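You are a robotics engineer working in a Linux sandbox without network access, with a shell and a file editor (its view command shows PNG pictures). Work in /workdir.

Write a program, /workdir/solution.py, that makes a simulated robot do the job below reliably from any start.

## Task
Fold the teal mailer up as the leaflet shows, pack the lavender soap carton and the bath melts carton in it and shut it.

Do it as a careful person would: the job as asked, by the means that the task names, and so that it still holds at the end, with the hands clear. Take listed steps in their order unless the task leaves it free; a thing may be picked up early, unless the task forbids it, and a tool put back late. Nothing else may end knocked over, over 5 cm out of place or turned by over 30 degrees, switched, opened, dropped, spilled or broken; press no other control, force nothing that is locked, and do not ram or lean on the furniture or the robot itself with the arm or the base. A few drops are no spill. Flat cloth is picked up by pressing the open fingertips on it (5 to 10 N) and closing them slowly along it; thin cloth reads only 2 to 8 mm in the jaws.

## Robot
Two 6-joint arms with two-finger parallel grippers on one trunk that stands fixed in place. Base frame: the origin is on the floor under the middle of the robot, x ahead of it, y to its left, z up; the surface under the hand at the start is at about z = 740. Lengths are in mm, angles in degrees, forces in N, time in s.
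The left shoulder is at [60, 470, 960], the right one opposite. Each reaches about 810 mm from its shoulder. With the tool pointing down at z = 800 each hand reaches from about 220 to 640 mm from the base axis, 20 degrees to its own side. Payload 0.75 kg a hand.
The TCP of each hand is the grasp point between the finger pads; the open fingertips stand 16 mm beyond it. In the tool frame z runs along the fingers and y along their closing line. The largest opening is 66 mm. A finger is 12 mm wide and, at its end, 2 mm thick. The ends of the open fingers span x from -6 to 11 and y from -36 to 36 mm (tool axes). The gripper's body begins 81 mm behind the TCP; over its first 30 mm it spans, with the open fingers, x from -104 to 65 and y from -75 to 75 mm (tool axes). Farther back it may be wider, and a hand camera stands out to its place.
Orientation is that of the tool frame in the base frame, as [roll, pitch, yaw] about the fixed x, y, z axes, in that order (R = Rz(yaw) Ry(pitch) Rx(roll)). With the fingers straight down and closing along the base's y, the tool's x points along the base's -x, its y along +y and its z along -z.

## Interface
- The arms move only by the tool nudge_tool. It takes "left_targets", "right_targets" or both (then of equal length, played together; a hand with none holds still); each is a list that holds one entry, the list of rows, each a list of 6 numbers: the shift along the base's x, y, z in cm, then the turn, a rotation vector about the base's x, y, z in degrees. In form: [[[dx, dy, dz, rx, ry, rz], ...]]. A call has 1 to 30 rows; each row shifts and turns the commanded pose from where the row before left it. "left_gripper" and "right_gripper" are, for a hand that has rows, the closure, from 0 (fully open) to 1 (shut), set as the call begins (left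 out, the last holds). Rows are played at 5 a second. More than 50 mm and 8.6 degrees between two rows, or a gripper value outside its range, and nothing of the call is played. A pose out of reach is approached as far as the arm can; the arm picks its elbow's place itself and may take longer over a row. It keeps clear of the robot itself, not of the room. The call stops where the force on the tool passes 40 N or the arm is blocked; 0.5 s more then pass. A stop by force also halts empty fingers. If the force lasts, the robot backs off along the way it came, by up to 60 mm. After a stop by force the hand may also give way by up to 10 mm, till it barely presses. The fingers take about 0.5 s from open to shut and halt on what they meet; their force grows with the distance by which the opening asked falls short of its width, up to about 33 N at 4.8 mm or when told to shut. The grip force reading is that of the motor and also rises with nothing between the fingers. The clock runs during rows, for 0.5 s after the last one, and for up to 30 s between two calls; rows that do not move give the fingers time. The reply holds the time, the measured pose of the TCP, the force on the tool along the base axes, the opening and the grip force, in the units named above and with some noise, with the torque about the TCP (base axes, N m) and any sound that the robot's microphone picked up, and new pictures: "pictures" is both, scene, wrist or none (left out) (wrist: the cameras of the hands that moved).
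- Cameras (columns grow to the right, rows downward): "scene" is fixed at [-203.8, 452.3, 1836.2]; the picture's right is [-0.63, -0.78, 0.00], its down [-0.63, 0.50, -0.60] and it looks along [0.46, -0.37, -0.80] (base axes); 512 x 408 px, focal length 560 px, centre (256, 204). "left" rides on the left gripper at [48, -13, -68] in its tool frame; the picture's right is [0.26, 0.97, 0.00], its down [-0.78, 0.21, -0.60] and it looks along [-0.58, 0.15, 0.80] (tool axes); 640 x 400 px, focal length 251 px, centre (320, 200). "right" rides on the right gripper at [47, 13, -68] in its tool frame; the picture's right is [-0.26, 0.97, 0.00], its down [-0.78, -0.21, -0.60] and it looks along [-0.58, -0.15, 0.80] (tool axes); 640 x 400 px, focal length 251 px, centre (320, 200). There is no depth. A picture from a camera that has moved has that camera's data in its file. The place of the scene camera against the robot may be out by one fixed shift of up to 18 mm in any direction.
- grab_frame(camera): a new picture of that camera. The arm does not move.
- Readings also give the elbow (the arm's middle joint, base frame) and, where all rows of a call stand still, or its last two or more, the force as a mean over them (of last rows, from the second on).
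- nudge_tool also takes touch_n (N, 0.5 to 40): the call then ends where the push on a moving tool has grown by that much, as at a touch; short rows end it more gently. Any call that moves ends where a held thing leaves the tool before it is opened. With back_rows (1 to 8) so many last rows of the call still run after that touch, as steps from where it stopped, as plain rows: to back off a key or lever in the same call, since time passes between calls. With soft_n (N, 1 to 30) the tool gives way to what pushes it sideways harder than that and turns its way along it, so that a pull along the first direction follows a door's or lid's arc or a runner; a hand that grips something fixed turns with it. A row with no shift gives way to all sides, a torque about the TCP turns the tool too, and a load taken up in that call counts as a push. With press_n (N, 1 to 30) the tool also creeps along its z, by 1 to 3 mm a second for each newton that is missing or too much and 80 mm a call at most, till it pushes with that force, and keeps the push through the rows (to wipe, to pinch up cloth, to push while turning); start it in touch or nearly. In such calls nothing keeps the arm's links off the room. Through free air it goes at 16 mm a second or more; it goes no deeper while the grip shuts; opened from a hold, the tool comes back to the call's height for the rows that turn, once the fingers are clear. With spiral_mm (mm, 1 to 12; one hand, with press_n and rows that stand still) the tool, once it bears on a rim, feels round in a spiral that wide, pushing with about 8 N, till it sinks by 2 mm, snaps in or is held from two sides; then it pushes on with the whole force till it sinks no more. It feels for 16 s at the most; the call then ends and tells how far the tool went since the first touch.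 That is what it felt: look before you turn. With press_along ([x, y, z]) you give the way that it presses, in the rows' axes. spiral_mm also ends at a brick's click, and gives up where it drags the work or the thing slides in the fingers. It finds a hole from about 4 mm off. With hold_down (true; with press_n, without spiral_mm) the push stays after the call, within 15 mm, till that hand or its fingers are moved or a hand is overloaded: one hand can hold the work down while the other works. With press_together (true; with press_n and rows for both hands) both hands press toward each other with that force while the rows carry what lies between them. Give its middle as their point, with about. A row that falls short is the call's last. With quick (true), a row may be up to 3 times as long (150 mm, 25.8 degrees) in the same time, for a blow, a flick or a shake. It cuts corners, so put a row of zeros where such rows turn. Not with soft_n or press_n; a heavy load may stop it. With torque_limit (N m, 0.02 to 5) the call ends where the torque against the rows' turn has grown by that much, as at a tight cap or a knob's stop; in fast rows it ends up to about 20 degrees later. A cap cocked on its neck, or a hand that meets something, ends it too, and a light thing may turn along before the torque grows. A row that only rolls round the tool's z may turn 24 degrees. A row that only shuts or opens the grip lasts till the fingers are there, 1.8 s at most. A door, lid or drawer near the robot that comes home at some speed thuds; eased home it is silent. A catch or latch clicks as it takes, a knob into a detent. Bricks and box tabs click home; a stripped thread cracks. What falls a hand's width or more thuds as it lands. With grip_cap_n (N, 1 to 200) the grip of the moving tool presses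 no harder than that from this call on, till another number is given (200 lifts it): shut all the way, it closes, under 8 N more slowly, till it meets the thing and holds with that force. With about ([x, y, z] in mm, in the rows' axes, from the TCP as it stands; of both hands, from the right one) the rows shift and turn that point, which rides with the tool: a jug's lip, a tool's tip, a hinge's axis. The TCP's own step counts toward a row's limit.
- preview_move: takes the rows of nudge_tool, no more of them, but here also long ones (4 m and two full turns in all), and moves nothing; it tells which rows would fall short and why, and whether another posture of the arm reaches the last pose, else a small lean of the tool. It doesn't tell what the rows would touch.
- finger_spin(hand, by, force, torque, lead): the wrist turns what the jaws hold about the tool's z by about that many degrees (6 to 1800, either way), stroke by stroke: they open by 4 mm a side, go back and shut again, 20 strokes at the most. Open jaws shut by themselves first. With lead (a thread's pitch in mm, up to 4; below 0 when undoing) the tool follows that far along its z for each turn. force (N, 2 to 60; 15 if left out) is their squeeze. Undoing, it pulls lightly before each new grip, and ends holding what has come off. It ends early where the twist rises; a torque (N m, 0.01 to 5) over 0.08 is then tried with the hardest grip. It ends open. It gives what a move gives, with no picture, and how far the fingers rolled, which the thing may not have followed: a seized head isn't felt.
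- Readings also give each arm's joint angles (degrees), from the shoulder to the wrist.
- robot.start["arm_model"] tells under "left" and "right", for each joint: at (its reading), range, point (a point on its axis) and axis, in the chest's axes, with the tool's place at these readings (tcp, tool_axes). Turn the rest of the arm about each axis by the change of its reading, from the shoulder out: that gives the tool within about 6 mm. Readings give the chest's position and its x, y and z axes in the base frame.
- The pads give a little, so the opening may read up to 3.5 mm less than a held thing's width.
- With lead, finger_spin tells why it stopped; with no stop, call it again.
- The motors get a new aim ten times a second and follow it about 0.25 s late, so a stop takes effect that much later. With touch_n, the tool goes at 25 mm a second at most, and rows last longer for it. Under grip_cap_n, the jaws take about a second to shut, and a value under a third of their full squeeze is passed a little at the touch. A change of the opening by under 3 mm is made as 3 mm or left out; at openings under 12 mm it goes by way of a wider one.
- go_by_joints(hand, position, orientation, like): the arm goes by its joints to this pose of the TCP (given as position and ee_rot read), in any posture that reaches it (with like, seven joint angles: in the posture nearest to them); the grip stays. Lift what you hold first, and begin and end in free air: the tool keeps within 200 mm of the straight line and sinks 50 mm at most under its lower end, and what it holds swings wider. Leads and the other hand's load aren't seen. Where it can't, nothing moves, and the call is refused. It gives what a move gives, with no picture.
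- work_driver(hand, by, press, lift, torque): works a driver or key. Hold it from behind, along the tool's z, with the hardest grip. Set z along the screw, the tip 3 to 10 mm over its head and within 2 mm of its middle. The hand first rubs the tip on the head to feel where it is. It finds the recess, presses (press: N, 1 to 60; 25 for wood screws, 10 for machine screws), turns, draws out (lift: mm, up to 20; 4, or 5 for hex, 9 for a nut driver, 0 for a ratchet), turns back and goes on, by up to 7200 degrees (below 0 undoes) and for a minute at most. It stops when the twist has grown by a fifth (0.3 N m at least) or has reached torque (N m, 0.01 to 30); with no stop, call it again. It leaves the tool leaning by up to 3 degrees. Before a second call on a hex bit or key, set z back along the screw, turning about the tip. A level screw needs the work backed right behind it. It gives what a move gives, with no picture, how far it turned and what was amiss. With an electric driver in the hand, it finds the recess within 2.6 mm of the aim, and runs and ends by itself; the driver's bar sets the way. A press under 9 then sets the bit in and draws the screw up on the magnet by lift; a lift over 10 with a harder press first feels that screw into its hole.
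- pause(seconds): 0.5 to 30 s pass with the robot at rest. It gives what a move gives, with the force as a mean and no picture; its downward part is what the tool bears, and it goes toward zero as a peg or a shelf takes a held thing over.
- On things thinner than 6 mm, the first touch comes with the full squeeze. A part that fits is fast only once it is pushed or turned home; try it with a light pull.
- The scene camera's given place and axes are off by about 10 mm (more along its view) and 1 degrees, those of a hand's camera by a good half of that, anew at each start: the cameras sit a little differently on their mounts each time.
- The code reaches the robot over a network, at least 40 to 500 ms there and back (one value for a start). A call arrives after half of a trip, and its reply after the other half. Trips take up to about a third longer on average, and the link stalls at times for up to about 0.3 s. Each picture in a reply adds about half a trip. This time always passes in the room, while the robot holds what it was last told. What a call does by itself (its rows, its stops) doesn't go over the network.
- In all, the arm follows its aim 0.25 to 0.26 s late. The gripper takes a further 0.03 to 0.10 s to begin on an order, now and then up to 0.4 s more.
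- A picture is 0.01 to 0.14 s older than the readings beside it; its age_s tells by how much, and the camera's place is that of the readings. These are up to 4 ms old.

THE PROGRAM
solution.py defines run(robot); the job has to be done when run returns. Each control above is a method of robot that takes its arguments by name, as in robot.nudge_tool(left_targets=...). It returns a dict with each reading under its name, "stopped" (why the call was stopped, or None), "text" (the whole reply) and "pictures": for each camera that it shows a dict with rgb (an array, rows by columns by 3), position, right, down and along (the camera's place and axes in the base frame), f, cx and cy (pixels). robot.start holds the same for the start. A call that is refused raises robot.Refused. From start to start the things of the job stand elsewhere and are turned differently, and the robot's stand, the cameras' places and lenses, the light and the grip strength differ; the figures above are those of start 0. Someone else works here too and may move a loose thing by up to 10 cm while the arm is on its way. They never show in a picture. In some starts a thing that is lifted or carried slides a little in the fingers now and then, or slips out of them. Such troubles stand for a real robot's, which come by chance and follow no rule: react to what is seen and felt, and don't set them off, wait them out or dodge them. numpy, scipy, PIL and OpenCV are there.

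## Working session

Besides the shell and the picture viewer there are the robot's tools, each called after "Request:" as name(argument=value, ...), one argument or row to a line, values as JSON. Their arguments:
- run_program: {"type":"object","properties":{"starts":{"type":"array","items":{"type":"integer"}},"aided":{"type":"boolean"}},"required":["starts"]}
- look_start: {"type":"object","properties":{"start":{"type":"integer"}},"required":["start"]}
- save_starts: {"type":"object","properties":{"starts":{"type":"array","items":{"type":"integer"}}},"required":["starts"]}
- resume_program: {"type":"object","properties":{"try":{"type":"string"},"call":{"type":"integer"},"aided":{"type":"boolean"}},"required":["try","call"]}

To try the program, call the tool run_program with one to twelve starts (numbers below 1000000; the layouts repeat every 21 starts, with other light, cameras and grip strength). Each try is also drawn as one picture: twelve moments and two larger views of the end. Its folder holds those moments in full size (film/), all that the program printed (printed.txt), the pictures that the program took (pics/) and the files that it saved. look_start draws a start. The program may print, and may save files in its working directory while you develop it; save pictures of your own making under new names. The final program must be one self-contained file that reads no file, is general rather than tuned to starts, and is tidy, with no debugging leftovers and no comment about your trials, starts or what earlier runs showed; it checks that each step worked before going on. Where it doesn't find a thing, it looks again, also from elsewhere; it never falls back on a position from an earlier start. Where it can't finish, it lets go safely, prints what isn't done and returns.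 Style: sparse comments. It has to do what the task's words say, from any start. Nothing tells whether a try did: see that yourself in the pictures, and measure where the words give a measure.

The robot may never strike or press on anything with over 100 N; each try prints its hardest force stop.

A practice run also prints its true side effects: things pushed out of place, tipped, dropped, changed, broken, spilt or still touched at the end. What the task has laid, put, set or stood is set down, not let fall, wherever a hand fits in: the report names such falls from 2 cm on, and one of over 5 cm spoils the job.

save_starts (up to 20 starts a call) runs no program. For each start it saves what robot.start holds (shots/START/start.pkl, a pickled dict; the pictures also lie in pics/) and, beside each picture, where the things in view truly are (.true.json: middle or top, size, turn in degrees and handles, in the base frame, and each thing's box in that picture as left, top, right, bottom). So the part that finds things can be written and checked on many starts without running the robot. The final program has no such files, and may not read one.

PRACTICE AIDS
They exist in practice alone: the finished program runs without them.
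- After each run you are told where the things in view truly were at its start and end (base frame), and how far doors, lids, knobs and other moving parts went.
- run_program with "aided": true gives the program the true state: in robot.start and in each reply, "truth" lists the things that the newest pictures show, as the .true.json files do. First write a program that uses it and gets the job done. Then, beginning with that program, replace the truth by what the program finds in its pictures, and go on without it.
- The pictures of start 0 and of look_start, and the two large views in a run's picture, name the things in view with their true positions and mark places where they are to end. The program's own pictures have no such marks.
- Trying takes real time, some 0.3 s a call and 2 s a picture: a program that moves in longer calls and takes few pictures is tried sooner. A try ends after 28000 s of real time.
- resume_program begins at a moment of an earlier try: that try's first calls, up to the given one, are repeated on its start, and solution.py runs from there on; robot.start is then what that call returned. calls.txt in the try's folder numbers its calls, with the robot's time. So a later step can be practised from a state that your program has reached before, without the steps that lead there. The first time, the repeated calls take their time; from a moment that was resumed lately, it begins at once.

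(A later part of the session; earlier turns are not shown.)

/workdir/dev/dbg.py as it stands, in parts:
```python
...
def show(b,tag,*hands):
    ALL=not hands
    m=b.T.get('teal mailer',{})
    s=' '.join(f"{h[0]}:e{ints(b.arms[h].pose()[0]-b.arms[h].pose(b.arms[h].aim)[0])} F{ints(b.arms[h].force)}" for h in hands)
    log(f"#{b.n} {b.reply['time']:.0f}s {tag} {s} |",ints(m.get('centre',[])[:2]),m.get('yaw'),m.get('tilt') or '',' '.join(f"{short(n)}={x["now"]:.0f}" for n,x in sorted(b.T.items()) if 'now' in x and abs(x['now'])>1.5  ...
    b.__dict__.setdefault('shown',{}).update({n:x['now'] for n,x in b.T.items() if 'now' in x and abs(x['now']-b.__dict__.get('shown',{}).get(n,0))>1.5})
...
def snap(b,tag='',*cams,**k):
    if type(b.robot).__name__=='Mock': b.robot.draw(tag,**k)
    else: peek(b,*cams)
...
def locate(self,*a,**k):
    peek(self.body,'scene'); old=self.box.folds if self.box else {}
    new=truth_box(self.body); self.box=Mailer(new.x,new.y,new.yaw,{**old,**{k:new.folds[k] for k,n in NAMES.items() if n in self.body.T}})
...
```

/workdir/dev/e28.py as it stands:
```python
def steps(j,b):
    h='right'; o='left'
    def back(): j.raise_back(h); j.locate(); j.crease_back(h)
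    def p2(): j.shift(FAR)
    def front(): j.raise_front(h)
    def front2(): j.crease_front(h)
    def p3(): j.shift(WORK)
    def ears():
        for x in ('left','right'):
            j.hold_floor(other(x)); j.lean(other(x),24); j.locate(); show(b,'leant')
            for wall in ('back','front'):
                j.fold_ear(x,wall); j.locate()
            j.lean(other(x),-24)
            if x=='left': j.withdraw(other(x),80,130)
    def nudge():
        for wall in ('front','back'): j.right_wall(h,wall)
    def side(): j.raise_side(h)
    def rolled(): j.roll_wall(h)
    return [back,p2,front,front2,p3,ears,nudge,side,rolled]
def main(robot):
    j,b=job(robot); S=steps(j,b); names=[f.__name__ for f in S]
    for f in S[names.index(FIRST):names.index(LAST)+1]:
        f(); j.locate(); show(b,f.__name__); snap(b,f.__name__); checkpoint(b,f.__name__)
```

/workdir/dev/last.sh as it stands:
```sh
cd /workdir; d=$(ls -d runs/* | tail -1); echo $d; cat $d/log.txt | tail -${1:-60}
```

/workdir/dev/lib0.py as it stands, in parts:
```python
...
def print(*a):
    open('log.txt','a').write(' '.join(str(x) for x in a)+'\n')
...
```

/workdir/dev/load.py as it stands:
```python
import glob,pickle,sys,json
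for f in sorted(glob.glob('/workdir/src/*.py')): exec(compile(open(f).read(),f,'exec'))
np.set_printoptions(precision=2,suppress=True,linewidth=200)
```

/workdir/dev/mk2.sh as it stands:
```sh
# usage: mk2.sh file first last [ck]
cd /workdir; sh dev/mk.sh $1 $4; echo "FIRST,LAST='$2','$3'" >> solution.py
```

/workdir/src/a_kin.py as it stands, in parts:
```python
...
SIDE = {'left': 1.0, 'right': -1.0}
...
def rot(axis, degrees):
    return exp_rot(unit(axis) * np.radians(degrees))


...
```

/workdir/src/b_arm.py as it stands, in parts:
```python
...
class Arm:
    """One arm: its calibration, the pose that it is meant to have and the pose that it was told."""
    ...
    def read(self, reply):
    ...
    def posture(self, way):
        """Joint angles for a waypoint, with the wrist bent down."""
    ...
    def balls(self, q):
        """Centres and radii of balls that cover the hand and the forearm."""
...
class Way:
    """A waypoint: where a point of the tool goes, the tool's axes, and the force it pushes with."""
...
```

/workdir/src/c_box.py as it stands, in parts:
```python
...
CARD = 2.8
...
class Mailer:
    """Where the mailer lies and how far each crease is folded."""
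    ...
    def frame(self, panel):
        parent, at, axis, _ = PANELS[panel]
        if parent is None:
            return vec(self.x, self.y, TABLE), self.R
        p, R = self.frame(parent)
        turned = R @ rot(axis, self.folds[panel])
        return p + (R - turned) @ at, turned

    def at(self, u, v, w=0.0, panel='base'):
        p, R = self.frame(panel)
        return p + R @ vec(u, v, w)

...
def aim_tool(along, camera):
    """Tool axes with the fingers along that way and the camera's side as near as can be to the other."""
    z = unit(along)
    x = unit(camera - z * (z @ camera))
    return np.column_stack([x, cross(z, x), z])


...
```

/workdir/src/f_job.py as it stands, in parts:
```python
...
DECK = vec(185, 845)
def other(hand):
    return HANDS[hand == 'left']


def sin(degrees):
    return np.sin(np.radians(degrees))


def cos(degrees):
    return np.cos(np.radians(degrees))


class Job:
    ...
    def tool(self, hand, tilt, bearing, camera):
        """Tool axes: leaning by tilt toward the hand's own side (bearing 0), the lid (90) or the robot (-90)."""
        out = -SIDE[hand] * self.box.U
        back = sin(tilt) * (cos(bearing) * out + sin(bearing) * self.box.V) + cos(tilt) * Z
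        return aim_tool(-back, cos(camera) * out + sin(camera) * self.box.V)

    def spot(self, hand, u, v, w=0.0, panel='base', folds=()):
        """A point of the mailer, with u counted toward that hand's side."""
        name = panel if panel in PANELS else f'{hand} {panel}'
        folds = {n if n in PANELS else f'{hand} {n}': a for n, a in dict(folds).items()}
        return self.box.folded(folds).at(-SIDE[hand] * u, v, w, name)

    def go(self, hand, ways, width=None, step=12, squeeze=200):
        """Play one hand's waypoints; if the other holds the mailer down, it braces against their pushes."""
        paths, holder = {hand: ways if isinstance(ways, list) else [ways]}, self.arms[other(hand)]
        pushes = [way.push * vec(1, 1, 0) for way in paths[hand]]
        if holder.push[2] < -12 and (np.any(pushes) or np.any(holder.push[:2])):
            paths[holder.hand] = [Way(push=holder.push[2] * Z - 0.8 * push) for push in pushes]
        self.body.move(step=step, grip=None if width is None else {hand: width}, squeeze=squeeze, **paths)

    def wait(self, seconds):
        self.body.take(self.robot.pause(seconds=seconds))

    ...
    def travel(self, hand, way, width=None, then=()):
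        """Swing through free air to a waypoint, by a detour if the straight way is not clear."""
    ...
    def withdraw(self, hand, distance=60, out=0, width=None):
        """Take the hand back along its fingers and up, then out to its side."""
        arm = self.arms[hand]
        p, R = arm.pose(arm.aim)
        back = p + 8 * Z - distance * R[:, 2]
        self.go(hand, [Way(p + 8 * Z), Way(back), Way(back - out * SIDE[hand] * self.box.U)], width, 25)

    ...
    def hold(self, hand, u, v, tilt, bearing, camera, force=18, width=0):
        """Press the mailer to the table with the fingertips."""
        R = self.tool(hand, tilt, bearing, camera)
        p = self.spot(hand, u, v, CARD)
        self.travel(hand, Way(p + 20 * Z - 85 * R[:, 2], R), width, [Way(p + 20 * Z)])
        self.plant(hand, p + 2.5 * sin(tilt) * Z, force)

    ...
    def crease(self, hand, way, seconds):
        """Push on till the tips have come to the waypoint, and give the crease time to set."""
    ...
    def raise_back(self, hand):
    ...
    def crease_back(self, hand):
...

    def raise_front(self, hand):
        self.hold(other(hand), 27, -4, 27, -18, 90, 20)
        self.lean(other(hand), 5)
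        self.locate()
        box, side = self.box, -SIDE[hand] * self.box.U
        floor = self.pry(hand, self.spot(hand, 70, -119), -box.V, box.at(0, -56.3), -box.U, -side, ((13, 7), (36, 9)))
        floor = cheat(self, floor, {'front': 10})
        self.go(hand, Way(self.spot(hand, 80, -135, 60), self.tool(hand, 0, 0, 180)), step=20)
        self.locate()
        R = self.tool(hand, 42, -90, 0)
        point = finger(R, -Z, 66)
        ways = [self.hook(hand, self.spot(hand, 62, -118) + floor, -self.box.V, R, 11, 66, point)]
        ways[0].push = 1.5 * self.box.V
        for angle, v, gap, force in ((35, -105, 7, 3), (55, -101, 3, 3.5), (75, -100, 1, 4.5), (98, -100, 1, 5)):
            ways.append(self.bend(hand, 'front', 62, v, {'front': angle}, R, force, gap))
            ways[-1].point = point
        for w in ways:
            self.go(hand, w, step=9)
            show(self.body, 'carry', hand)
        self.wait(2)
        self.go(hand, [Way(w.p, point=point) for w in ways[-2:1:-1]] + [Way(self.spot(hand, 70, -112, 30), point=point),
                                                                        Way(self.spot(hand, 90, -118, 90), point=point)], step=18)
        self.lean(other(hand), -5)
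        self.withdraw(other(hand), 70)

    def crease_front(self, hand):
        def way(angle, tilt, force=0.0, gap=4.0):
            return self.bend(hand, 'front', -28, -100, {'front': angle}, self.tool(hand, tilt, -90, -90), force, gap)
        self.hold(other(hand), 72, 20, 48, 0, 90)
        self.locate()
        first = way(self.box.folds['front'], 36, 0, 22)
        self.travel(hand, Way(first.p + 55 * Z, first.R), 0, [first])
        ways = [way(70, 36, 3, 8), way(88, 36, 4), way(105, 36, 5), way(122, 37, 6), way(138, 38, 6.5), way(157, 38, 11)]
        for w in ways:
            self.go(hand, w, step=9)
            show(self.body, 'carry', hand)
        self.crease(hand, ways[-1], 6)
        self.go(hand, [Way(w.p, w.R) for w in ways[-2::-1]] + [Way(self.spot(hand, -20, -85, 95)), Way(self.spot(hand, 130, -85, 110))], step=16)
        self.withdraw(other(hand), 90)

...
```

Request:
resume_program(
  try="026_start15",
  call=43,
  aided=true,
)

```text
start 15: the program ran to its end; ended at 407 s after 158 calls; force stops 1, the hardest at 63 N; side effects: none; picture: runs/053_start15/film.png
truly, at the start (base frame, mm): teal mailer middle [348.0, 19.0, 741.0], turned -96.0 degrees; lavender soap carton middle [535.0, 204.0, 749.0], turned 55.0 degrees; teal mailer inside top [352.0, 19.0, 743.0], turned -96.0 degrees; bath melts carton middle [442.0, -269.0, 749.0], turned -25.0 degrees; teal mailer right inner wall middle [327.0, -174.0, 741.0], turned to 0.0 degrees (shut 90.0, open 0.0); teal mailer right wall top middle [330.0, -140.0, 741.0], turned to 0.0 degrees (shut 90.0, open 0.0); teal mailer right outer wall middle [334.0, -105.0, 741.0], turned to -0.0 degrees (shut 90.0, open 0.0); teal mailer right front ear middle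 [249.0, -86.0, 741.0], turned to -0.0 degrees (shut 90.0, open 0.0); teal mailer right back ear middle [422.0, -105.0, 741.0], turned to 0.0 degrees (shut 90.0, open 0.0); teal mailer front wall middle [261.0, 29.0, 741.0], turned to 0.0 degrees (shut 90.0, open 0.0); teal mailer right lid wing middle [510.0, -105.0, 741.0], turned to 0.0 degrees (shut 90.0, open 0.0); teal mailer back wall middle [436.0, 9.0, 741.0], turned to -0.0 degrees (shut 90.0, open 0.0); teal mailer lid middle [521.0, 0.0, 741.0], turned to -0.0 degrees (shut 90.0, open 0.0); teal mailer left front ear middle [275.0, 143.0, 741.0], turned to -0.0 degrees (shut 90.0, open 0.0); teal mailer left outer wall middle [362.0, 143.0, 741.0], turned to -0.0 degrees (shut 90.0, open 0.0)
truly, at the end (base frame, mm): teal mailer middle [407.0, -2.0, 741.0], turned -90.0 degrees; lavender soap carton middle [304.0, 429.0, 749.0], turned 90.0 degrees; teal mailer inside top [411.0, -2.0, 743.0], turned -90.0 degrees; teal mailer left front ear middle [320.0, 113.0, 742.0], turned to 1.2 degrees (shut 90.0, open 0.0); teal mailer left inner wall middle [406.0, 192.0, 742.0], turned to 0.1 degrees (shut 90.0, open 0.0); teal mailer left wall top middle [407.0, 158.0, 742.0], turned to -0.1 degrees (shut 90.0, open 0.0); teal mailer right outer wall middle [408.0, -127.0, 742.0], turned to 0.0 degrees (shut 90.0, open 0.0); teal mailer left outer wall middle [407.0, 123.0, 742.0], turned to 0.0 degrees (shut 90.0, open 0.0); teal mailer back wall middle [473.0, -1.0, 772.0], turned to 72.6 degrees (shut 90.0, open 0.0); teal mailer front wall middle [320.0, -2.0, 742.0], turned to 0.0 degrees (shut 90.0, open 0.0); teal mailer right back ear middle [481.0, -115.0, 768.0], turned to -17.9 degrees (shut 90.0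, open 0.0); teal mailer right front ear middle [321.0, -117.0, 742.0], turned to 0.8 degrees (shut 90.0, open 0.0); teal mailer right wall top middle [408.0, -162.0, 742.0], turned to -0.1 degrees (shut 90.0, open 0.0); teal mailer left back ear middle [449.0, 92.0, 778.0], turned to 81.6 degrees (shut 90.0, open 0.0); teal mailer lid middle [499.0, -1.0, 854.0], turned to 0.1 degrees (shut 90.0, open 0.0); teal mailer right lid wing middle [499.0, -106.0, 855.0], turned to 0.4 degrees (shut 90.0, open 0.0)
truly, parts that move: teal mailer right inner wall turns from 90 (shut) to 0 (open) degrees: 0 at the start, 0 to 0.1 on the way, 0.1 at the end; teal mailer right wall top turns from 90 (shut) to 0 (open) degrees: 0 at the start, -0.1 to 0 on the way, -0.1 at the end; teal mailer right outer wall turns from 90 (shut) to 0 (open) degrees: -0 at the start, -0 to -0 on the way, 0 at the end; teal mailer right front ear turns from 90 (shut) to 0 (open) degrees: -0 at the start, -0 to 0.8 on the way, 0.8 at the end; teal mailer right back ear turns from 90 (shut) to 0 (open) degrees: 0 at the start, -38.4 to 0 on the way, -17.9 at the end; teal mailer front wall turns from 90 (shut) to 0 (open) degrees: 0 at the start, 0 to 9.3 on the way, 0 at the end; teal mailer right lid wing turns from 90 (shut) to 0 (open) degrees: 0 at the start, 0 to 5.7 on the way, 0.4 at the end; teal mailer back wall turns from 90 (shut) to 0 (open) degrees: -0 at the start, -0 to 150.9 on the way, 72.6 at the end
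```

```bash
cd /workdir; sh dev/last.sh 130 | cut -c1-170
```

```text
runs/053_start15
   ! 0 taken
#60 118s pried 33 slip 1.0 floor 1.4 r:e-1,-1,-2 F7,-2,0 | 304,-20 -108.0  BW=23 L=13 RLW=6 
#61 122s eased r:e1,0,1 F-4,-2,0 | 304,-20 -108.0  BW=6 
#62 126s low r:e0,0,1 F-3,-1,2 | 304,-20 -108.0   
#64 134s 90 r:e3,-2,-3 F3,1,-2 | 304,-20 -108.0  BW=88 L=9 
#65 137s rel r:e0,1,-2 F3,1,-2 | 304,-20 -108.0  BW=41 
      short 7.3 11.0
      short 5.2 12.5
      short 4.4 14.0
      short 3.4 15.3
      short 2.7 16.3
#87 175s crease 17.1 short 0.2 r:e6,-3,-1 F5,-1,14 | 366,-22 -112.0  BW=151 LBE=-38 RBE=-38 
#90 182s back  | 364,-21 -111.0  LBE=-18 RBE=-18 
CHECKPOINT back 90 182.4
#105 212s dragged l:e-6,-3,0 F-3,6,12 r:e5,-5,1 F-6,-2,8 | 426,-41 -86.0  BW=80 
#108 214s p2  | 427,-39 -87.0  LBE=-18 RBE=-18 
CHECKPOINT p2 108 214.4
#125 246s pried 13 slip 0.2 floor 0.7 r:e-1,0,-4 F-10,-5,0 | 427,-40 -87.0  FW=9 
#126 248s eased r:e0,0,-2 F2,2,-2 | 429,-39 -86.0   
#132 260s pried 36 slip 16.3 floor 0.6 r:e20,-6,0 F-3,-2,1 | 430,-39 -84.0   
#133 263s eased r:e0,0,-2 F2,2,-2 | 430,-39 -84.0   
#140 274s low r:e0,1,1 F-1,-2,1 | 430,-39 -84.0   
#141 275s carry r:e2,0,1 F-2,-1,2 | 430,-39 -84.0   
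#142 277s carry r:e4,1,4 F0,0,-1 | 430,-39 -84.0   
#143 278s carry r:e6,-1,5 F0,0,-3 | 430,-39 -84.0   
#144 279s carry r:e9,-3,5 F-1,0,-2 | 430,-39 -84.0   
#145 280s carry r:e9,-6,4 F-2,-2,1 | 430,-39 -84.0   
#150 289s front  | 429,-38 -84.0  BW=80 LBE=-18 
CHECKPOINT front 150 288.6
#162 315s carry r:e8,-1,3 F1,1,-2 | 431,-35 -86.0   
#163 316s carry r:e11,-5,4 F-2,-3,1 | 431,-35 -86.0   
#164 317s carry r:e12,-7,2 F-2,-2,1 | 430,-35 -86.0   
#165 318s carry r:e5,-6,-4 F-2,-3,1 | 430,-35 -86.0   
#166 319s carry r:e1,-5,-6 F-1,-3,1 | 430,-35 -86.0   
#167 320s carry r:e-2,-8,-14 F-2,-3,2 | 430,-35 -86.0   
      short -13.4 11.0
#168 327s crease 11.0 short -13.6 r:e-1,-7,-14 F-1,-2,1 | 430,-35 -86.0   
#171 335s front2  | 430,-35 -86.0  BW=79 LBE=-18 
CHECKPOINT front2 171 334.8
#184 359s dragged l:e-1,2,0 F3,-4,8 r:e-1,0,0 F4,-2,8 | 407,-2 -90.0   
#187 362s p3  | 407,-2 -90.0  LBE=-18 RBE=-18 
CHECKPOINT p3 187 362.5
#193 372s leant  | 407,-2 -90.0  BW=76 RBE=-18 
      short -0.3 2.0
#197 392s crease 2.0 short -1.5 l:e2,-1,3 F-3,2,2 | 407,-2 -90.0  BW=73 LBE=140 
   ! 201 stops so far: 1, the hardest at 63 N / stopped in row 23 (left hand): the force on the tool passed its limit at 63 N (the readings are from after the stop); the 
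EXC Failed('stopped in row 23 (left hand): the force on the tool passed its limit at 63 N (the readings are from after the stop); the commanded pose is now the measured o
```

```bash
cd /workdir; python3 - <<'EOF'
s=open('src/f_job.py').read()
a=s.index("    def raise_front("); b=s.index("    def crease_front(")
open('tmp/old_raise_front.txt','w').write(s[a:b])
s=s[:a]+'''    def start_front(self, hand):
        """Bend the front crease by holding the front wall down and tipping all the rest up by the tuck flap."""
        self.hold(other(hand), 20, -80, 32, -5, 90)
        self.locate()
        box, side = self.box, -SIDE[hand] * self.box.U
        up = box.frame('tuck')[1][:, 1]
        p, R = self.spot(hand, 56, 252, CARD / 2, 'tuck'), aim_tool(-cos(28) * side - sin(28) * up, -up)
        pivot = box.at(0, -56.3, CARD / 2)

        def way(angle):
            turn = rot(box.U, angle)
            return Way(pivot + turn @ (p - pivot), turn @ R)
        self.travel(hand, Way(p - 55 * R[:, 2], R), 66, [way(0)])
        self.go(hand, Way(), 0)
        self.wait(0.5)
        show(self.body, f'pinched {self.arms[hand].width}', hand)
        self.go(hand, [way(a) for a in (15, 30, 45, 58)], step=18)
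        self.wait(4)
        show(self.body, 'tipped', hand)
        snap(self.body, 'tipped', 'scene', az=250)
        snap(self.body, 'tipped', az=160)
        self.go(hand, [way(43), way(28)], step=18)
        show(self.body, 'eased', hand)
        self.withdraw(other(hand), 70, 60)
        self.go(hand, [way(14), way(0)], step=18)
        show(self.body, 'down', hand)
        self.go(hand, Way(), 66)
        self.go(hand, Way(p - 70 * R[:, 2]), step=20)

'''+s[b:]
a=s.index("        first = way(self.box.folds['front'], 36, 0, 22)"); b=s.index("        for w in ways:\n            self.go(hand, w, step=9)\n            show(self.body, 'carry', hand)\n        self.crease(hand, ways[-1], 6)")
s=s[:a]+'''        first = Way(self.spot(hand, -28, -132, 8), self.tool(hand, 40, -90, -90))
        self.travel(hand, Way(first.p + 55 * Z, first.R), 0, [first])
        ways = [way(28, 40, 1, 12), way(50, 38, 2.5, 11), way(70, 36, 3, 8), way(88, 36, 4), way(105, 36, 5), way(122, 37, 6), way(138, 38, 6.5), way(157, 38, 11)]
'''+s[b:]
s=s.replace("for w in ways[-2::-1]] + [Way(self.spot(hand, -20, -85, 95))","for w in ways[-2:1:-1]] + [Way(self.spot(hand, -20, -85, 95))")
open('src/f_job.py','w').write(s)
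s=open('dev/e28.py').read()
s=s.replace("def back(): j.raise_back(h); j.locate(); j.crease_back(h)","def back(): j.raise_back(h)\n    def front(): j.start_front(h)\n    def back2(): j.crease_back(h)").replace("    def front(): j.raise_front(h)\n","").replace("[back,p2,front,front2","[back,front,back2,p2,front2")
open('dev/e28.py','w').write(s)
EOF
sh dev/mk2.sh dev/e28.py front front2; python3 dev/mock.py "x=364,y=-21,yaw=-110,stiff=1.2,folds={'back':42,'lid':2}" 2>&1 | cut -c1-220
```

```text
EXC Failed('the left arm cannot reach [307.  69. 835.]') main:898 front:878 start_front:607 hold:482 travel:439 posture:160
  {'left': array([ 26., -13., 134.,   7.,  51., -38.]), 'right': array([ 26., -13., 133.,   7.,  51., -38.])} real 1s
```

View /workdir/tmp/m.png

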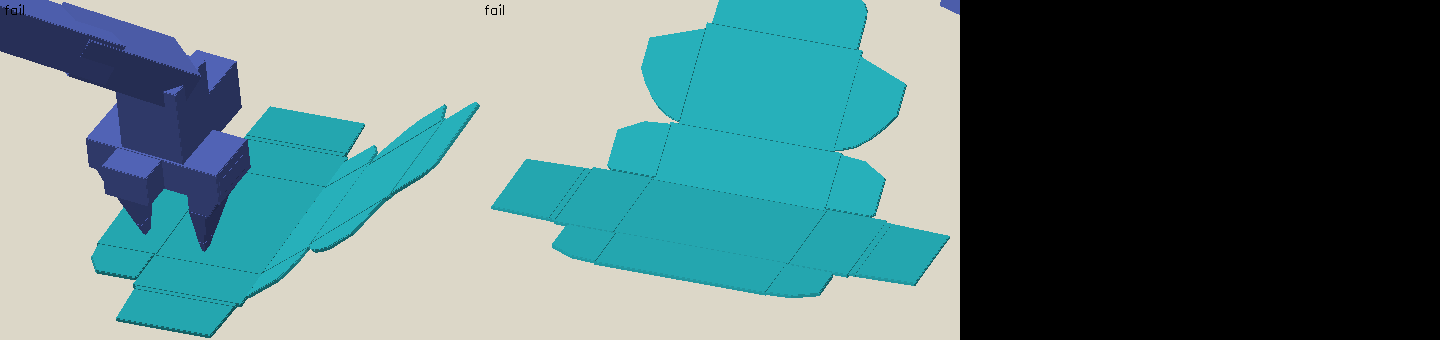

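```bash
cd /workdir; cat > tmp/g.py <<'EOF'
exec(open('/workdir/dev/load.py').read())
np.set_printoptions(precision=0,suppress=True,linewidth=200)
j=Job.__new__(Job); a=Arm('left'); a.width=0
for box in (Mailer(364,-21,-110),Mailer(380,-21,-102)):
  j.box=box; print(box.x,box.y,box.yaw)
  for tilt in (10,18,26,34,42,50):
    s=''
    for bearing in (-40,-20,0,15):
        R=j.tool('left',tilt,bearing,90); p=j.spot('left',20,-80,3)
        for pp in (p,p+20*Z-85*R[:,2]):
          try:
            q=a.posture(Way(pp,R)); c,r=a.balls(q); d=(np.linalg.norm(np.maximum(c[:,[0,2]]-DECK,0),axis=1)-r).min()
            s+=f' {q[3]:4.0f}{q[4]:3.0f}{q[5]:5.0f} d{d:3.0f}'
          except Failed: s+='      ---         '
        s+=' |'
    print(f'{tilt:3}',s)
EOF
python3 tmp/g.py
```

```text
364 -21 -110
 10     2 39 -139 d -5    2 51 -139 d 86 |    8 41 -145 d  4    6 54 -144 d 93 |   11 45 -148 d 13    9 58 -147 d101 |   12 49 -150 d 20   11 62 -148 d108 |
 18     6 26 -142 d-13    5 38 -141 d 71 |   18 31 -155 d  1   15 42 -152 d 83 |   23 39 -161 d 16   19 51 -158 d 98 |   24 46 -162 d 28   20 58 -159 d111 |
 26    18 13 -153 d-19   11 24 -147 d 53 |      ---            29 33 -167 d 69 |      ---            32 46 -172 d 93 |      ---            31 56 -171 d113 |
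 34   -81 -6  -52 d-24   37 10 -171 d 34 |   72 20  151 d -2   53 27  169 d 53 |   57 35  163 d 24   47 44  172 d 86 |   48 46  171 d 44      ---          |
 42   154 16   75 d-28  131 11   97 d 13 |  102 25  122 d -2   82 28  139 d 35 |   73 38  146 d 29   61 46  155 d 78 |   59 50  159 d 53   51 60  164 d113 |
 50   162 30   70 d-32  156 26   75 d -9 |  118 34  106 d -3  103 35  116 d 16 |   85 44  133 d 33   73 50  140 d 70 |   68 55  148 d 61   59 64  153 d113 |
380 -21 -102
 10     0 41 -130 d -1    0 53 -130 d 87 |    5 42 -135 d  8    5 54 -134 d 93 |   10 45 -139 d 17    8 58 -138 d102 |   11 49 -141 d 23   10 62 -140 d109 |
 18     0 28 -129 d-11    0 39 -129 d 71 |   14 30 -143 d  3   11 41 -141 d 82 |   21 37 -151 d 18   18 49 -148 d 98 |   23 44 -153 d 30   20 56 -150 d111 |
 26     0 14 -127 d-18    0 24 -127 d 53 |   32 20 -161 d -1   23 30 -153 d 68 |   38 32 -169 d 19   31 42 -163 d 90 |   37 42 -168 d 36   31 52 -164 d110 |
 34     1  1 -126 d-24    0  9 -125 d 34 |   72 15  160 d -3      ---          |   59 30  169 d 21      ---          |      ---               ---          |
 42    -0-13 -122 d-29   -0 -7 -122 d 13 |  114 20  119 d -5   91 21  139 d 31 |   79 33  148 d 24   66 39  158 d 69 |   64 45  162 d 48   55 53  168 d104 |
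 50    -0-27 -118 d-32   -0-24 -118 d -9 |  132 30  101 d -7  119 30  110 d 10 |   94 39  132 d 27   81 44  140 d 58 |   74 50  149 d 55   64 57  154 d101 |
```

```bash
cd /workdir; python3 - <<'EOF'
import json,glob
for s in range(21):
    for f in sorted(glob.glob(f'shots/{s}/pics/*scene*.true.json')):
        T=json.load(open(f))['things']
        if s==0: print([t['name'] for t in T])
        print(s,[{k:v for k,v in t.items() if k not in('box','name')} for t in T if 'mailer' not in t['name'] and 'carton' not in t['name']])
EOF
sed -i 's/self.hold(other(hand), 20, -80, 32, -5, 90)/self.hold(other(hand), 20, -84, 14, 8, 90)/; s/for a in (15, 30, 45, 58)\]/for a in (12, 25, 38, 51)]/; s/\[way(43), way(28)\]/[way(38), way(25)]/' src/f_job.py
sh dev/mk2.sh dev/e28.py front front2; python3 dev/mock.py "x=364,y=-21,yaw=-110,stiff=1.2,folds={'back':42,'lid':2}" 2>&1 | cut -c1-220
```

```text
['teal mailer', 'lavender soap carton', 'teal mailer inside', 'bath melts carton', 'teal mailer left lid wing', 'teal mailer left back ear', 'teal mailer lid', 'teal mailer left wall top', 'teal mailer left outer wall', 'teal mailer back wall', 'teal mailer left inner wall', 'teal mailer right wall top', 'teal mailer right inner wall', 'teal mailer tuck flap', 'teal mailer right outer wall', 'teal mailer right back ear']
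0 []
1 []
2 []
3 []
4 []
5 []
6 []
7 []
8 []
9 []
10 []
11 []
12 []
13 []
14 []
15 []
16 []
17 []
18 []
19 []
20 []
#13 25s pinched 2.1 r:e0,0,0 F-5,-2,1 | 364,-21 -110.0  BW=39 L=2 l_tipp~front:11 l_tipm~front:11 r_tipp~tuck:14 r_tipm~tuck:14
#15 32s tipped r:e-1,-1,-4 F2,2,-2 | 347,-15 -110.3 47 BW=45 FW=46 TF=-2 l_tipp~front:13 l_tipm~front:13 r_tipp~tuck:35 r_tipm~tuck:33 r_fingerp~tuck:2
#16 35s eased r:e0,-1,-1 F-4,-3,0 | 359,-20 -110.2 24 BW=41 FW=23 l_tipp~front:11 l_tipm~front:11 r_tipp~tuck:32 r_fingerp~tuck:3 r_tipm~tuck:30
#18 40s down r:e0,-1,0 F-5,-1,1 | 360,-28 -108.0 1 BW=39 FW=25 l_tipp~front:11 l_tipm~front:11 r_tipp~tuck:35 r_tipm~tuck:37 r_fingerp~tuck:7 r_fingerm~tuck:2
#21 42s front  | 361,-29 -107.6  BW=39 FW=25 L=2 r_tipp~tuck:2 r_tipm~tuck:2
CHECKPOINT front 21 42.1
      short 5.0 11.0
      short 5.1 12.5
      short 5.1 14.0
      short 5.0 15.5
      short 4.6 17.0
#37 80s crease 18.4 short 3.3 r:e7,-3,2 F5,-2,17 | 359,-28 -108.2  BW=144 LBE=-6 RBE=-6 r_fingerp~tuck:2 r_tipp~tuck:2 r_tipm~tuck:1 r_tipp~lid:5 r_tipm~lid:5 r_tipp~back:11 r_tipm~back:11
#40 88s back2  | 353,-25 -110.3  BW=86 FW=25 L=2 r_tipp~back:8 r_tipm~back:8 r_tipp~lid:1 r_tipm~lid:1
CHECKPOINT back2 40 88.3
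#53 116s dragged l:e-2,-3,0 F-2,5,7 r:e2,-5,0 F-8,-2,10 | 438,-40 -83.5   l_tipp~left inner:7 l_tipm~left inner:7 r_tipp~right inner:11 r_tipm~right inner:11
#56 118s p2  | 438,-39 -83.6  BW=86 FW=25 L=2 l_tipp~left inner:3 l_tipm~left inner:3 r_tipp~right inner:5 r_tipm~right inner:5
CHECKPOINT p2 56 118.3
   ! 64 force
EXC Failed('force') main:898 front2:881 crease_front:640 travel:451 move:791 move:278
 r_cam~deck:79 {'left': array([ 37.,  48.,  91.,  85.,  33., 151.]), 'right': array([ 75.,  36.,  98., -57.,  46., 111.])} real 18s
```

View /workdir/tmp/m.png

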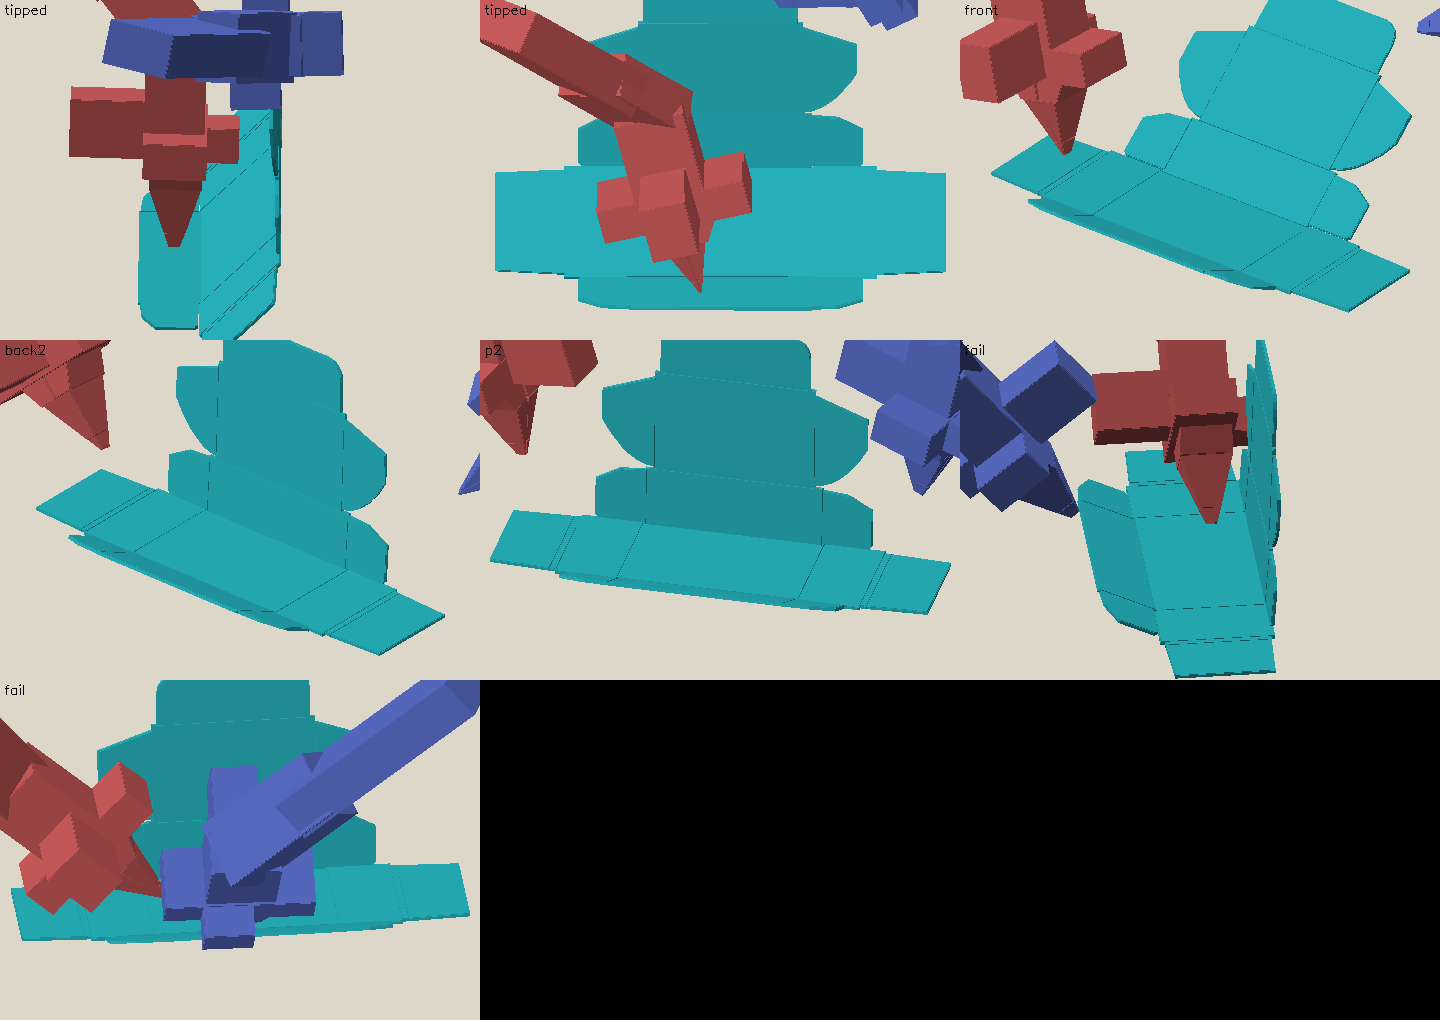

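```bash
cd /workdir; python3 - <<'EOF'
s=open('src/f_job.py').read()
old=open('tmp/old_raise_front.txt').read()
a=old.index("        box, side ="); b=old.index("        R = self.tool(hand, 42, -90, 0)")
old=old[:a]+old[b:]
old=old.replace("self.spot(hand, 62, -118) + floor, -self.box.V, R, 11,","self.spot(hand, 62, -116, 3), -self.box.V, R, 14,")
a=s.index("    def crease_front(")
s=s[:a]+old+s[a:]
a=s.index("        first = Way(self.spot(hand, -28, -132, 8)"); b=s.index("        for w in ways:\n            self.go(hand, w, step=9)\n            show(self.body, 'carry', hand)\n        self.crease(hand, ways[-1], 6)")
s=s[:a]+'''        first = way(self.box.folds['front'], 36, 0, 22)
        self.travel(hand, Way(first.p + 55 * Z, first.R), 0, [first])
        ways = [way(70, 36, 3, 8), way(88, 36, 4), way(105, 36, 5), way(122, 37, 6), way(138, 38, 6.5), way(157, 38, 11)]
'''+s[b:]
s=s.replace("for w in ways[-2:1:-1]] + [Way(self.spot(hand, -20, -85, 95))","for w in ways[-2::-1]] + [Way(self.spot(hand, -20, -85, 95))")
open('src/f_job.py','w').write(s)
s=open('dev/e28.py').read()
s=s.replace("    def front2():","    def front1(): j.raise_front(h)\n    def front2():").replace("p2,front2","p2,front1,front2")
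open('dev/e28.py','w').write(s)
EOF
sh dev/mk2.sh dev/e28.py front1 front2; python3 dev/mock.py "x=432,y=-39,yaw=-85,stiff=1.2,folds={'back':86,'lid':2,'front':25}" 2>&1 | cut -c1-220;  sh dev/mk2.sh dev/e28.py back rolled runs/026_start15/p1.ck
```

```text
#10 20s low r:e0,0,0 F-1,-3,2 | 432,-39 -85.0  BW=86 FW=25 L=2 
#11 22s carry r:e3,-2,1 F-1,-3,2 | 432,-39 -85.1   
#12 23s carry r:e4,-2,3 F-1,-1,-2 | 432,-39 -85.0  FW=35 r_fingerp~front:3
#13 24s carry r:e-1,-1,0 F-6,-5,-2 | 432,-39 -84.9  FW=50 r_fingerp~front:4 r_tipp~front:7
#14 25s carry r:e-1,-1,0 F-7,-4,-1 | 433,-39 -84.5  FW=70 r_tipp~front:9
#15 26s carry r:e0,0,1 F-7,-7,5 | 433,-39 -84.1  FW=94 r_tipp~front:9
#20 34s front1  | 433,-37 -83.4  BW=86 FW=50 L=2 r_tipp~front:8
CHECKPOINT front1 20 33.8
#30 60s carry r:e4,-1,2 F-3,-2,0 | 433,-38 -83.3  FW=71 r_fingerp~front:3 r_fingerm~front:0 r_tipp~front:2
#31 61s carry r:e-1,-1,-2 F-6,-6,5 | 434,-38 -82.6  FW=86 r_tipp~front:3 r_fingerp~front:2 r_tipm~front:3
#32 62s carry r:e-1,-2,-3 F-6,-7,7 | 436,-38 -81.5  FW=101 r_tipp~front:5 r_tipm~front:5
#33 63s carry r:e-2,-2,-3 F-4,-7,11 | 438,-39 -80.7  FW=116 r_tipp~front:5 r_tipm~front:5
#34 64s carry r:e-2,-2,-3 F-3,-7,11 | 439,-39 -79.9  FW=130 r_tipp~front:5 r_tipm~front:5
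#35 65s carry r:e-3,-2,2 F-4,-11,20 | 442,-38 -78.5  FW=142 LFE=-4 RFE=-4 r_tipp~front:10 r_tipm~front:10
      short 1.9 11.0
      short 1.5 11.6
#37 72s crease 11.6 short -4.5 r:e4,-4,-4 F1,-2,15 | 465,-32 -68.3  FW=137 r_tipp~front:11 r_tipm~front:11
#40 80s front2  | 464,-31 -67.7  BW=86 FW=82 L=2 l_carrm~left back ear:1 r_tipp~front:8 r_tipm~front:8
CHECKPOINT front2 40 79.8
  {'left': array([ 30.,  33., 106.,  80.,  37., 151.]), 'right': array([ 57.,  12., 123., -56.,  33.,  96.])} real 13s
```

Request:
resume_program(
  try="026_start15",
  call=43,
  aided=true,
)

```text
start 15: the program ran to its end; ended at 592 s after 245 calls; force stops 0; side effects: gift box is still touched; gift box right inner is still touched; picture: runs/054_start15/film.png
truly, at the start (base frame, mm): teal mailer middle [348.0, 19.0, 741.0], turned -96.0 degrees; lavender soap carton middle [535.0, 204.0, 749.0], turned 55.0 degrees; teal mailer inside top [352.0, 19.0, 743.0], turned -96.0 degrees; bath melts carton middle [442.0, -269.0, 749.0], turned -25.0 degrees; teal mailer right inner wall middle [327.0, -174.0, 741.0], turned to 0.0 degrees (shut 90.0, open 0.0); teal mailer right wall top middle [330.0, -140.0, 741.0], turned to 0.0 degrees (shut 90.0, open 0.0); teal mailer right outer wall middle [334.0, -105.0, 741.0], turned to -0.0 degrees (shut 90.0, open 0.0); teal mailer right front ear middle [249.0, -86.0, 741.0], turned to -0.0 degrees (shut 90.0, open 0.0); teal mailer right back ear middle [422.0, -105.0, 741.0], turned to 0.0 degrees (shut 90.0, open 0.0); teal mailer front wall middle [261.0, 29.0, 741.0], turned to 0.0 degrees (shut 90.0, open 0.0); teal mailer right lid wing middle [510.0, -105.0, 741.0], turned to 0.0 degrees (shut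 90.0, open 0.0); teal mailer back wall middle [436.0, 9.0, 741.0], turned to -0.0 degrees (shut 90.0, open 0.0); teal mailer lid middle [521.0, 0.0, 741.0], turned to -0.0 degrees (shut 90.0, open 0.0); teal mailer left front ear middle [275.0, 143.0, 741.0], turned to -0.0 degrees (shut 90.0, open 0.0); teal mailer left outer wall middle [362.0, 143.0, 741.0], turned to -0.0 degrees (shut 90.0, open 0.0)
truly, at the end (base frame, mm): teal mailer middle [409.0, 0.0, 741.0], turned -87.0 degrees; lavender soap carton middle [304.0, 429.0, 749.0], turned 90.0 degrees; teal mailer inside top [413.0, 0.0, 743.0], turned -87.0 degrees; teal mailer right wall top middle [414.0, -92.0, 805.0], turned to 88.3 degrees (shut 90.0, open 0.0); teal mailer right inner wall middle [413.0, -72.0, 778.0], turned to 61.5 degrees (shut 90.0, open 0.0); teal mailer right outer wall middle [414.0, -94.0, 773.0], turned to 88.4 degrees (shut 90.0, open 0.0); teal mailer right front ear middle [382.0, -92.0, 772.0], turned to 89.4 degrees (shut 90.0, open 0.0); teal mailer right back ear middle [448.0, -88.0, 773.0], turned to 89.3 degrees (shut 90.0, open 0.0); teal mailer left back ear middle [437.0, 96.0, 773.0], turned to 80.2 degrees (shut 90.0, open 0.0); teal mailer front wall middle [352.0, -4.0, 773.0], turned to 88.7 degrees (shut 90.0, open 0.0); teal mailer left outer wall middle [401.0, 124.0, 742.0], turned to 0.0 degrees (shut 90.0, open 0.0); teal mailer back wall middle [467.0, 3.0, 773.0], turned to 86.1 degrees (shut 90.0, open 0.0); teal mailer right lid wing middle [474.0, -102.0, 860.0], turned to 9.2 degrees (shut 90.0, open 0.0); teal mailer lid middle [472.0, 3.0, 859.0], turned to 1.3 degrees (shut 90.0, open 0.0); teal mailer left lid wing middle [466.0, 108.0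, 860.0], turned to 0.0 degrees (shut 90.0, open 0.0); teal mailer left inner wall middle [397.0, 193.0, 742.0], turned to 0.0 degrees (shut 90.0, open 0.0)
truly, parts that move: teal mailer right inner wall turns from 90 (shut) to 0 (open) degrees: 0 at the start, 0 to 71.4 on the way, 61.5 at the end; teal mailer right wall top turns from 90 (shut) to 0 (open) degrees: 0 at the start, -0.1 to 98 on the way, 88.3 at the end; teal mailer right outer wall turns from 90 (shut) to 0 (open) degrees: -0 at the start, -0 to 90.5 on the way, 88.4 at the end; teal mailer right front ear turns from 90 (shut) to 0 (open) degrees: -0 at the start, -51.3 to 146.1 on the way, 89.4 at the end; teal mailer right back ear turns from 90 (shut) to 0 (open) degrees: 0 at the start, -33.9 to 142.3 on the way, 89.3 at the end; teal mailer front wall turns from 90 (shut) to 0 (open) degrees: 0 at the start, 0 to 152.9 on the way, 88.7 at the end; teal mailer right lid wing turns from 90 (shut) to 0 (open) degrees: 0 at the start, 0 to 26 on the way, 9.2 at the end; teal mailer back wall turns from 90 (shut) to 0 (open) degrees: -0 at the start, -0 to 149.8 on the way, 86.1 at the end
```

```bash
cd /workdir; sh dev/last.sh 130 | cut -c1-150
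```

```text
runs/054_start15
   ! 0 taken
#58 117s pried 33 slip 1.0 floor 1.8 r:e0,-1,-2 F8,-2,1 | 303,-20 -108.0  BW=23 L=14 RLW=5 
#59 121s eased r:e0,1,0 F-4,-2,0 | 303,-20 -108.0  BW=6 
#63 127s low r:e2,-1,2 F0,0,-1 | 303,-20 -108.0   
#65 135s 90 r:e4,-2,-1 F3,1,-2 | 303,-20 -108.0  BW=87 L=9 
#66 138s rel r:e2,-1,0 F2,1,-2 | 303,-20 -108.0  BW=41 
#70 144s back  | 366,-21 -112.0  BW=38 
CHECKPOINT back 70 143.6
#82 171s pinched 1.8 r:e1,1,1 F-4,-1,1 | 366,-21 -112.0   
#84 179s tipped r:e2,-2,-7 F2,1,-4 | 350,-14 -111.0 46 BW=45 FW=45 LOW=3 TF=-2 
#86 182s eased r:e-1,2,0 F-2,0,-1 | 362,-19 -111.0 23 BW=41 FW=23 ROW=2 
#88 187s down r:e2,-2,1 F-4,0,1 | 367,-22 -112.0 2 BW=39 
#91 190s front  | 367,-22 -112.0  BW=39 FW=23 
CHECKPOINT front 91 189.7
      short 6.3 11.0
      short 5.1 12.5
      short 4.1 14.0
      short 3.2 15.2
      short 2.7 16.2
#109 232s crease 17.0 short 0.5 r:e8,-5,-1 F3,-2,14 | 367,-22 -112.0  BW=150 LBE=-34 RBE=-34 
#112 239s back2  | 366,-20 -112.0  BW=88 FW=23 LBE=-16 RBE=-16 
CHECKPOINT back2 112 239.2
#129 270s dragged l:e-8,-7,0 F0,4,5 r:e5,-4,1 F-5,-1,8 | 435,-42 -84.0  BW=83 
#132 273s p2  | 435,-40 -84.0  BW=83 LBE=-16 RBE=-16 
CHECKPOINT p2 132 273.0
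#145 292s low r:e0,0,0 F0,0,-1 | 434,-39 -84.0   
#146 293s carry r:e2,0,2 F-2,-2,2 | 434,-39 -84.0   
#147 294s carry r:e4,0,2 F1,1,-4 | 434,-39 -84.0  FW=34 
#148 295s carry r:e-3,0,0 F-6,-2,-4 | 434,-39 -84.0  FW=48 
#149 296s carry r:e-1,1,0 F-6,-2,-2 | 435,-39 -83.0  FW=70 
#150 297s carry r:e0,1,1 F-5,-4,1 | 435,-39 -83.0  FW=95 
#155 306s front1  | 435,-38 -83.0  BW=83 FW=52 LBE=-16 
CHECKPOINT front1 155 305.9
#165 331s carry r:e2,0,0 F-2,0,-3 | 435,-38 -83.0  FW=72 
#166 332s carry r:e1,1,2 F-5,-4,1 | 435,-38 -83.0  FW=92 
#167 333s carry r:e3,-2,2 F-5,-3,2 | 435,-38 -83.0  FW=108 
#168 334s carry r:e-3,1,-2 F-4,-2,4 | 435,-38 -83.0  FW=119 
#169 335s carry r:e-3,0,-2 F-3,-2,5 | 435,-38 -83.0  FW=134 
#170 336s carry r:e-6,0,3 F-10,-11,19 | 435,-37 -83.0  FW=143 LFE=-15 RFE=-15 
      short 4.2 11.0
      short 2.6 12.2
      short 1.8 13.0
      short 1.6 13.5
      short 1.2 14.0
#175 346s crease 14.0 short -1.2 r:e-3,1,-2 F-5,-4,15 | 435,-37 -83.0  FW=153 LFE=-51 RFE=-51 
#178 355s front2  | 435,-37 -83.0  BW=83 FW=90 LBE=-16 LFE=-26 RFE=-26 
CHECKPOINT front2 178 354.6
#192 381s dragged l:e-2,3,0 F2,-4,9 r:e-3,1,0 F5,-2,6 | 406,-2 -90.0  BW=81 
#195 384s p3  | 407,-3 -90.0  FW=90 LBE=-16 LFE=-26 RBE=-16 RFE=-26 
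CHECKPOINT p3 195 384.2
#202 395s leant  | 407,-2 -90.0  BW=78 FW=90 LFE=-26 RBE=-16 RFE=-26 
      short 0.1 2.0
#206 414s crease 2.0 short -0.9 l:e2,0,0 F-2,2,1 | 407,-2 -90.0  BW=71 LBE=138 
      short -4.8 2.0
#212 440s crease 2.0 short -5.0 l:e-4,-3,1 F-1,2,1 | 407,-2 -90.0  FW=80 LBE=80 LFE=141 
#225 460s leant  | 406,-3 -90.0  BW=71 FW=80 LBE=80 LFE=83 RBE=-16 RFE=-26 
      short -0.5 2.0
#229 483s crease 2.0 short -1.1 r:e2,0,-1 F-3,-2,1 | 406,-3 -90.0  RBE=142 
      short -3.7 2.0
#235 508s crease 2.0 short -3.9 r:e-3,3,-1 F-1,-2,1 | 406,-3 -90.0  RBE=83 RFE=146 
#239 512s ears  | 406,-3 -90.0  BW=70 FW=79 LBE=80 LFE=83 RBE=83 RFE=86 
CHECKPOINT ears 239 511.7
#241 516s nudge r:e-1,-2,-3 F-4,-2,0 | 409,-2 -87.0  FW=92 LFE=79 
#244 526s nudge r:e4,-6,-3 F6,0,-2 | 409,-1 -87.0  BW=92 FW=91 L=10 RLW=26 
#246 529s nudge  | 408,-1 -87.0  BW=89 FW=91 LBE=80 LFE=78 RBE=83 RFE=86 RLW=9 
CHECKPOINT nudge 246 528.9
#253 548s pried 44 slip 0.8 floor 1.2 r:e0,1,-1 F-3,-9,5 | 409,-1 -87.0   
#254 552s eased r:e0,-2,-2 F2,2,-2 | 409,-1 -87.0   
#257 560s low r:e0,1,0 F-1,0,1 | 409,-1 -87.0   
#258 561s up r:e0,0,-1 F-2,-2,1 | 409,-1 -87.0   
#259 562s up r:e0,-2,-3 F3,0,-2 | 409,-1 -87.0  ROW=7 
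#260 563s up r:e0,-3,-3 F4,0,-3 | 409,-1 -87.0  ROW=22 
#261 565s up r:e1,-5,-5 F1,-1,-3 | 409,-1 -87.0  ROW=41 
#262 566s up r:e2,-3,-3 F0,-2,-2 | 409,-1 -87.0  BW=86 FW=89 RBE=86 RFE=87 ROW=64 
#263 567s up r:e1,-2,-1 F-2,-2,0 | 409,-1 -87.0  RBE=89 RFE=89 ROW=86 
#265 572s let go r:e0,-1,0 F0,0,1 | 409,-1 -87.0  RBE=83 RFE=86 ROW=43 
#266 572s side  | 409,-1 -87.0  BW=86 FW=89 LBE=80 LFE=78 RBE=83 RFE=86 RIW=16 RLW=9 ROW=43 
CHECKPOINT side 266 571.6
#267 574s over r:e0,0,0 F-2,-1,1 | 409,-1 -87.0   
#268 575s over r:e1,-1,-1 F-1,-1,-2 | 409,-1 -87.0   
#269 576s over r:e0,1,-1 F0,-1,-3 | 409,-1 -87.0  RBE=87 RFE=88 ROW=72 
#270 578s over r:e-2,-1,-2 F-4,-6,2 | 409,-1 -87.0  RBE=90 RFE=90 RIW=23 ROW=90 
#271 579s over r:e-2,-1,-3 F-3,-8,5 | 409,-1 -87.0  RIW=29 
#272 580s over r:e-2,-1,-5 F-1,-4,3 | 409,-1 -87.0   
#273 581s over r:e-2,-2,-5 F-1,-2,4 | 409,-1 -87.0   
#275 582s roll 102 w30.4 r:e-1,-4,-7 F0,-1,4 | 409,-1 -87.0  RIW=31 ROW=88 RWT=96 
#276 583s roll 120 w26.0 r:e0,-6,-5 F-1,2,7 | 409,-1 -87.0  RIW=43 RWT=97 
#278 584s roll 138 w25.8 r:e2,-3,-2 F-3,0,5 | 409,-1 -87.0  RIW=47 
#279 585s roll 156 w22.3 r:e4,-2,3 F-2,-3,6 | 409,-1 -87.0  RIW=55 
#281 586s roll 172 w17.5 r:e5,0,12 F-8,-10,18 | 409,0 -87.0  RIW=70 ROW=90 RWT=92 
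#282 587s shut w17.7 r:e3,3,10 F-5,-7,14 | 409,0 -87.0   
#284 590s pinched w17.2 r:e3,3,10 F-7,-9,15 | 409,0 -87.0  RIW=71 
#285 592s open r:e3,4,10 F0,1,1 | 409,0 -87.0  RIW=62 ROW=88 RWT=88 
#288 592s rolled  | 409,0 -87.0  BW=86 FW=89 LBE=80 LFE=78 RBE=89 RFE=89 RIW=62 RLW=9 ROW=88 RWT=88 
CHECKPOINT rolled 288 591.7
```

```bash
cd /workdir; ls runs/054_start15/film; ls runs/054_start15/pics/*.png | tail -8; tail -22 runs/054_start15/calls.txt | cut -c1-200
```

```text
00_81s.png
01_94s.png
02_133s.png
03_164s.png
04_210s.png
05_253s.png
06_323s.png
07_374s.png
08_442s.png
09_510s.png
10_592s.png
11_592s.png
runs/054_start15/pics/282_scene.png
runs/054_start15/pics/303_scene.png
runs/054_start15/pics/311_right.png
runs/054_start15/pics/314_right.png
runs/054_start15/pics/317_right.png
runs/054_start15/pics/323_right.png
runs/054_start15/pics/324_scene.png
runs/054_start15/pics/325_scene.png
267 574.0 s nudge_tool
268 575.2 s nudge_tool
269 576.4 s nudge_tool
270 577.6 s nudge_tool
271 578.7 s nudge_tool
272 579.7 s nudge_tool
273 580.7 s nudge_tool
274 580.8 s grab_frame
275 581.9 s nudge_tool
276 583.0 s nudge_tool
277 583.1 s grab_frame
278 584.2 s nudge_tool
279 585.2 s nudge_tool
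280 585.3 s grab_frame
281 586.4 s nudge_tool
282 587.2 s nudge_tool
283 588.2 s nudge_tool
284 589.8 s pause
285 591.7 s nudge_tool
286 591.8 s grab_frame
287 591.9 s grab_frame
288 592.1 s grab_frame
```

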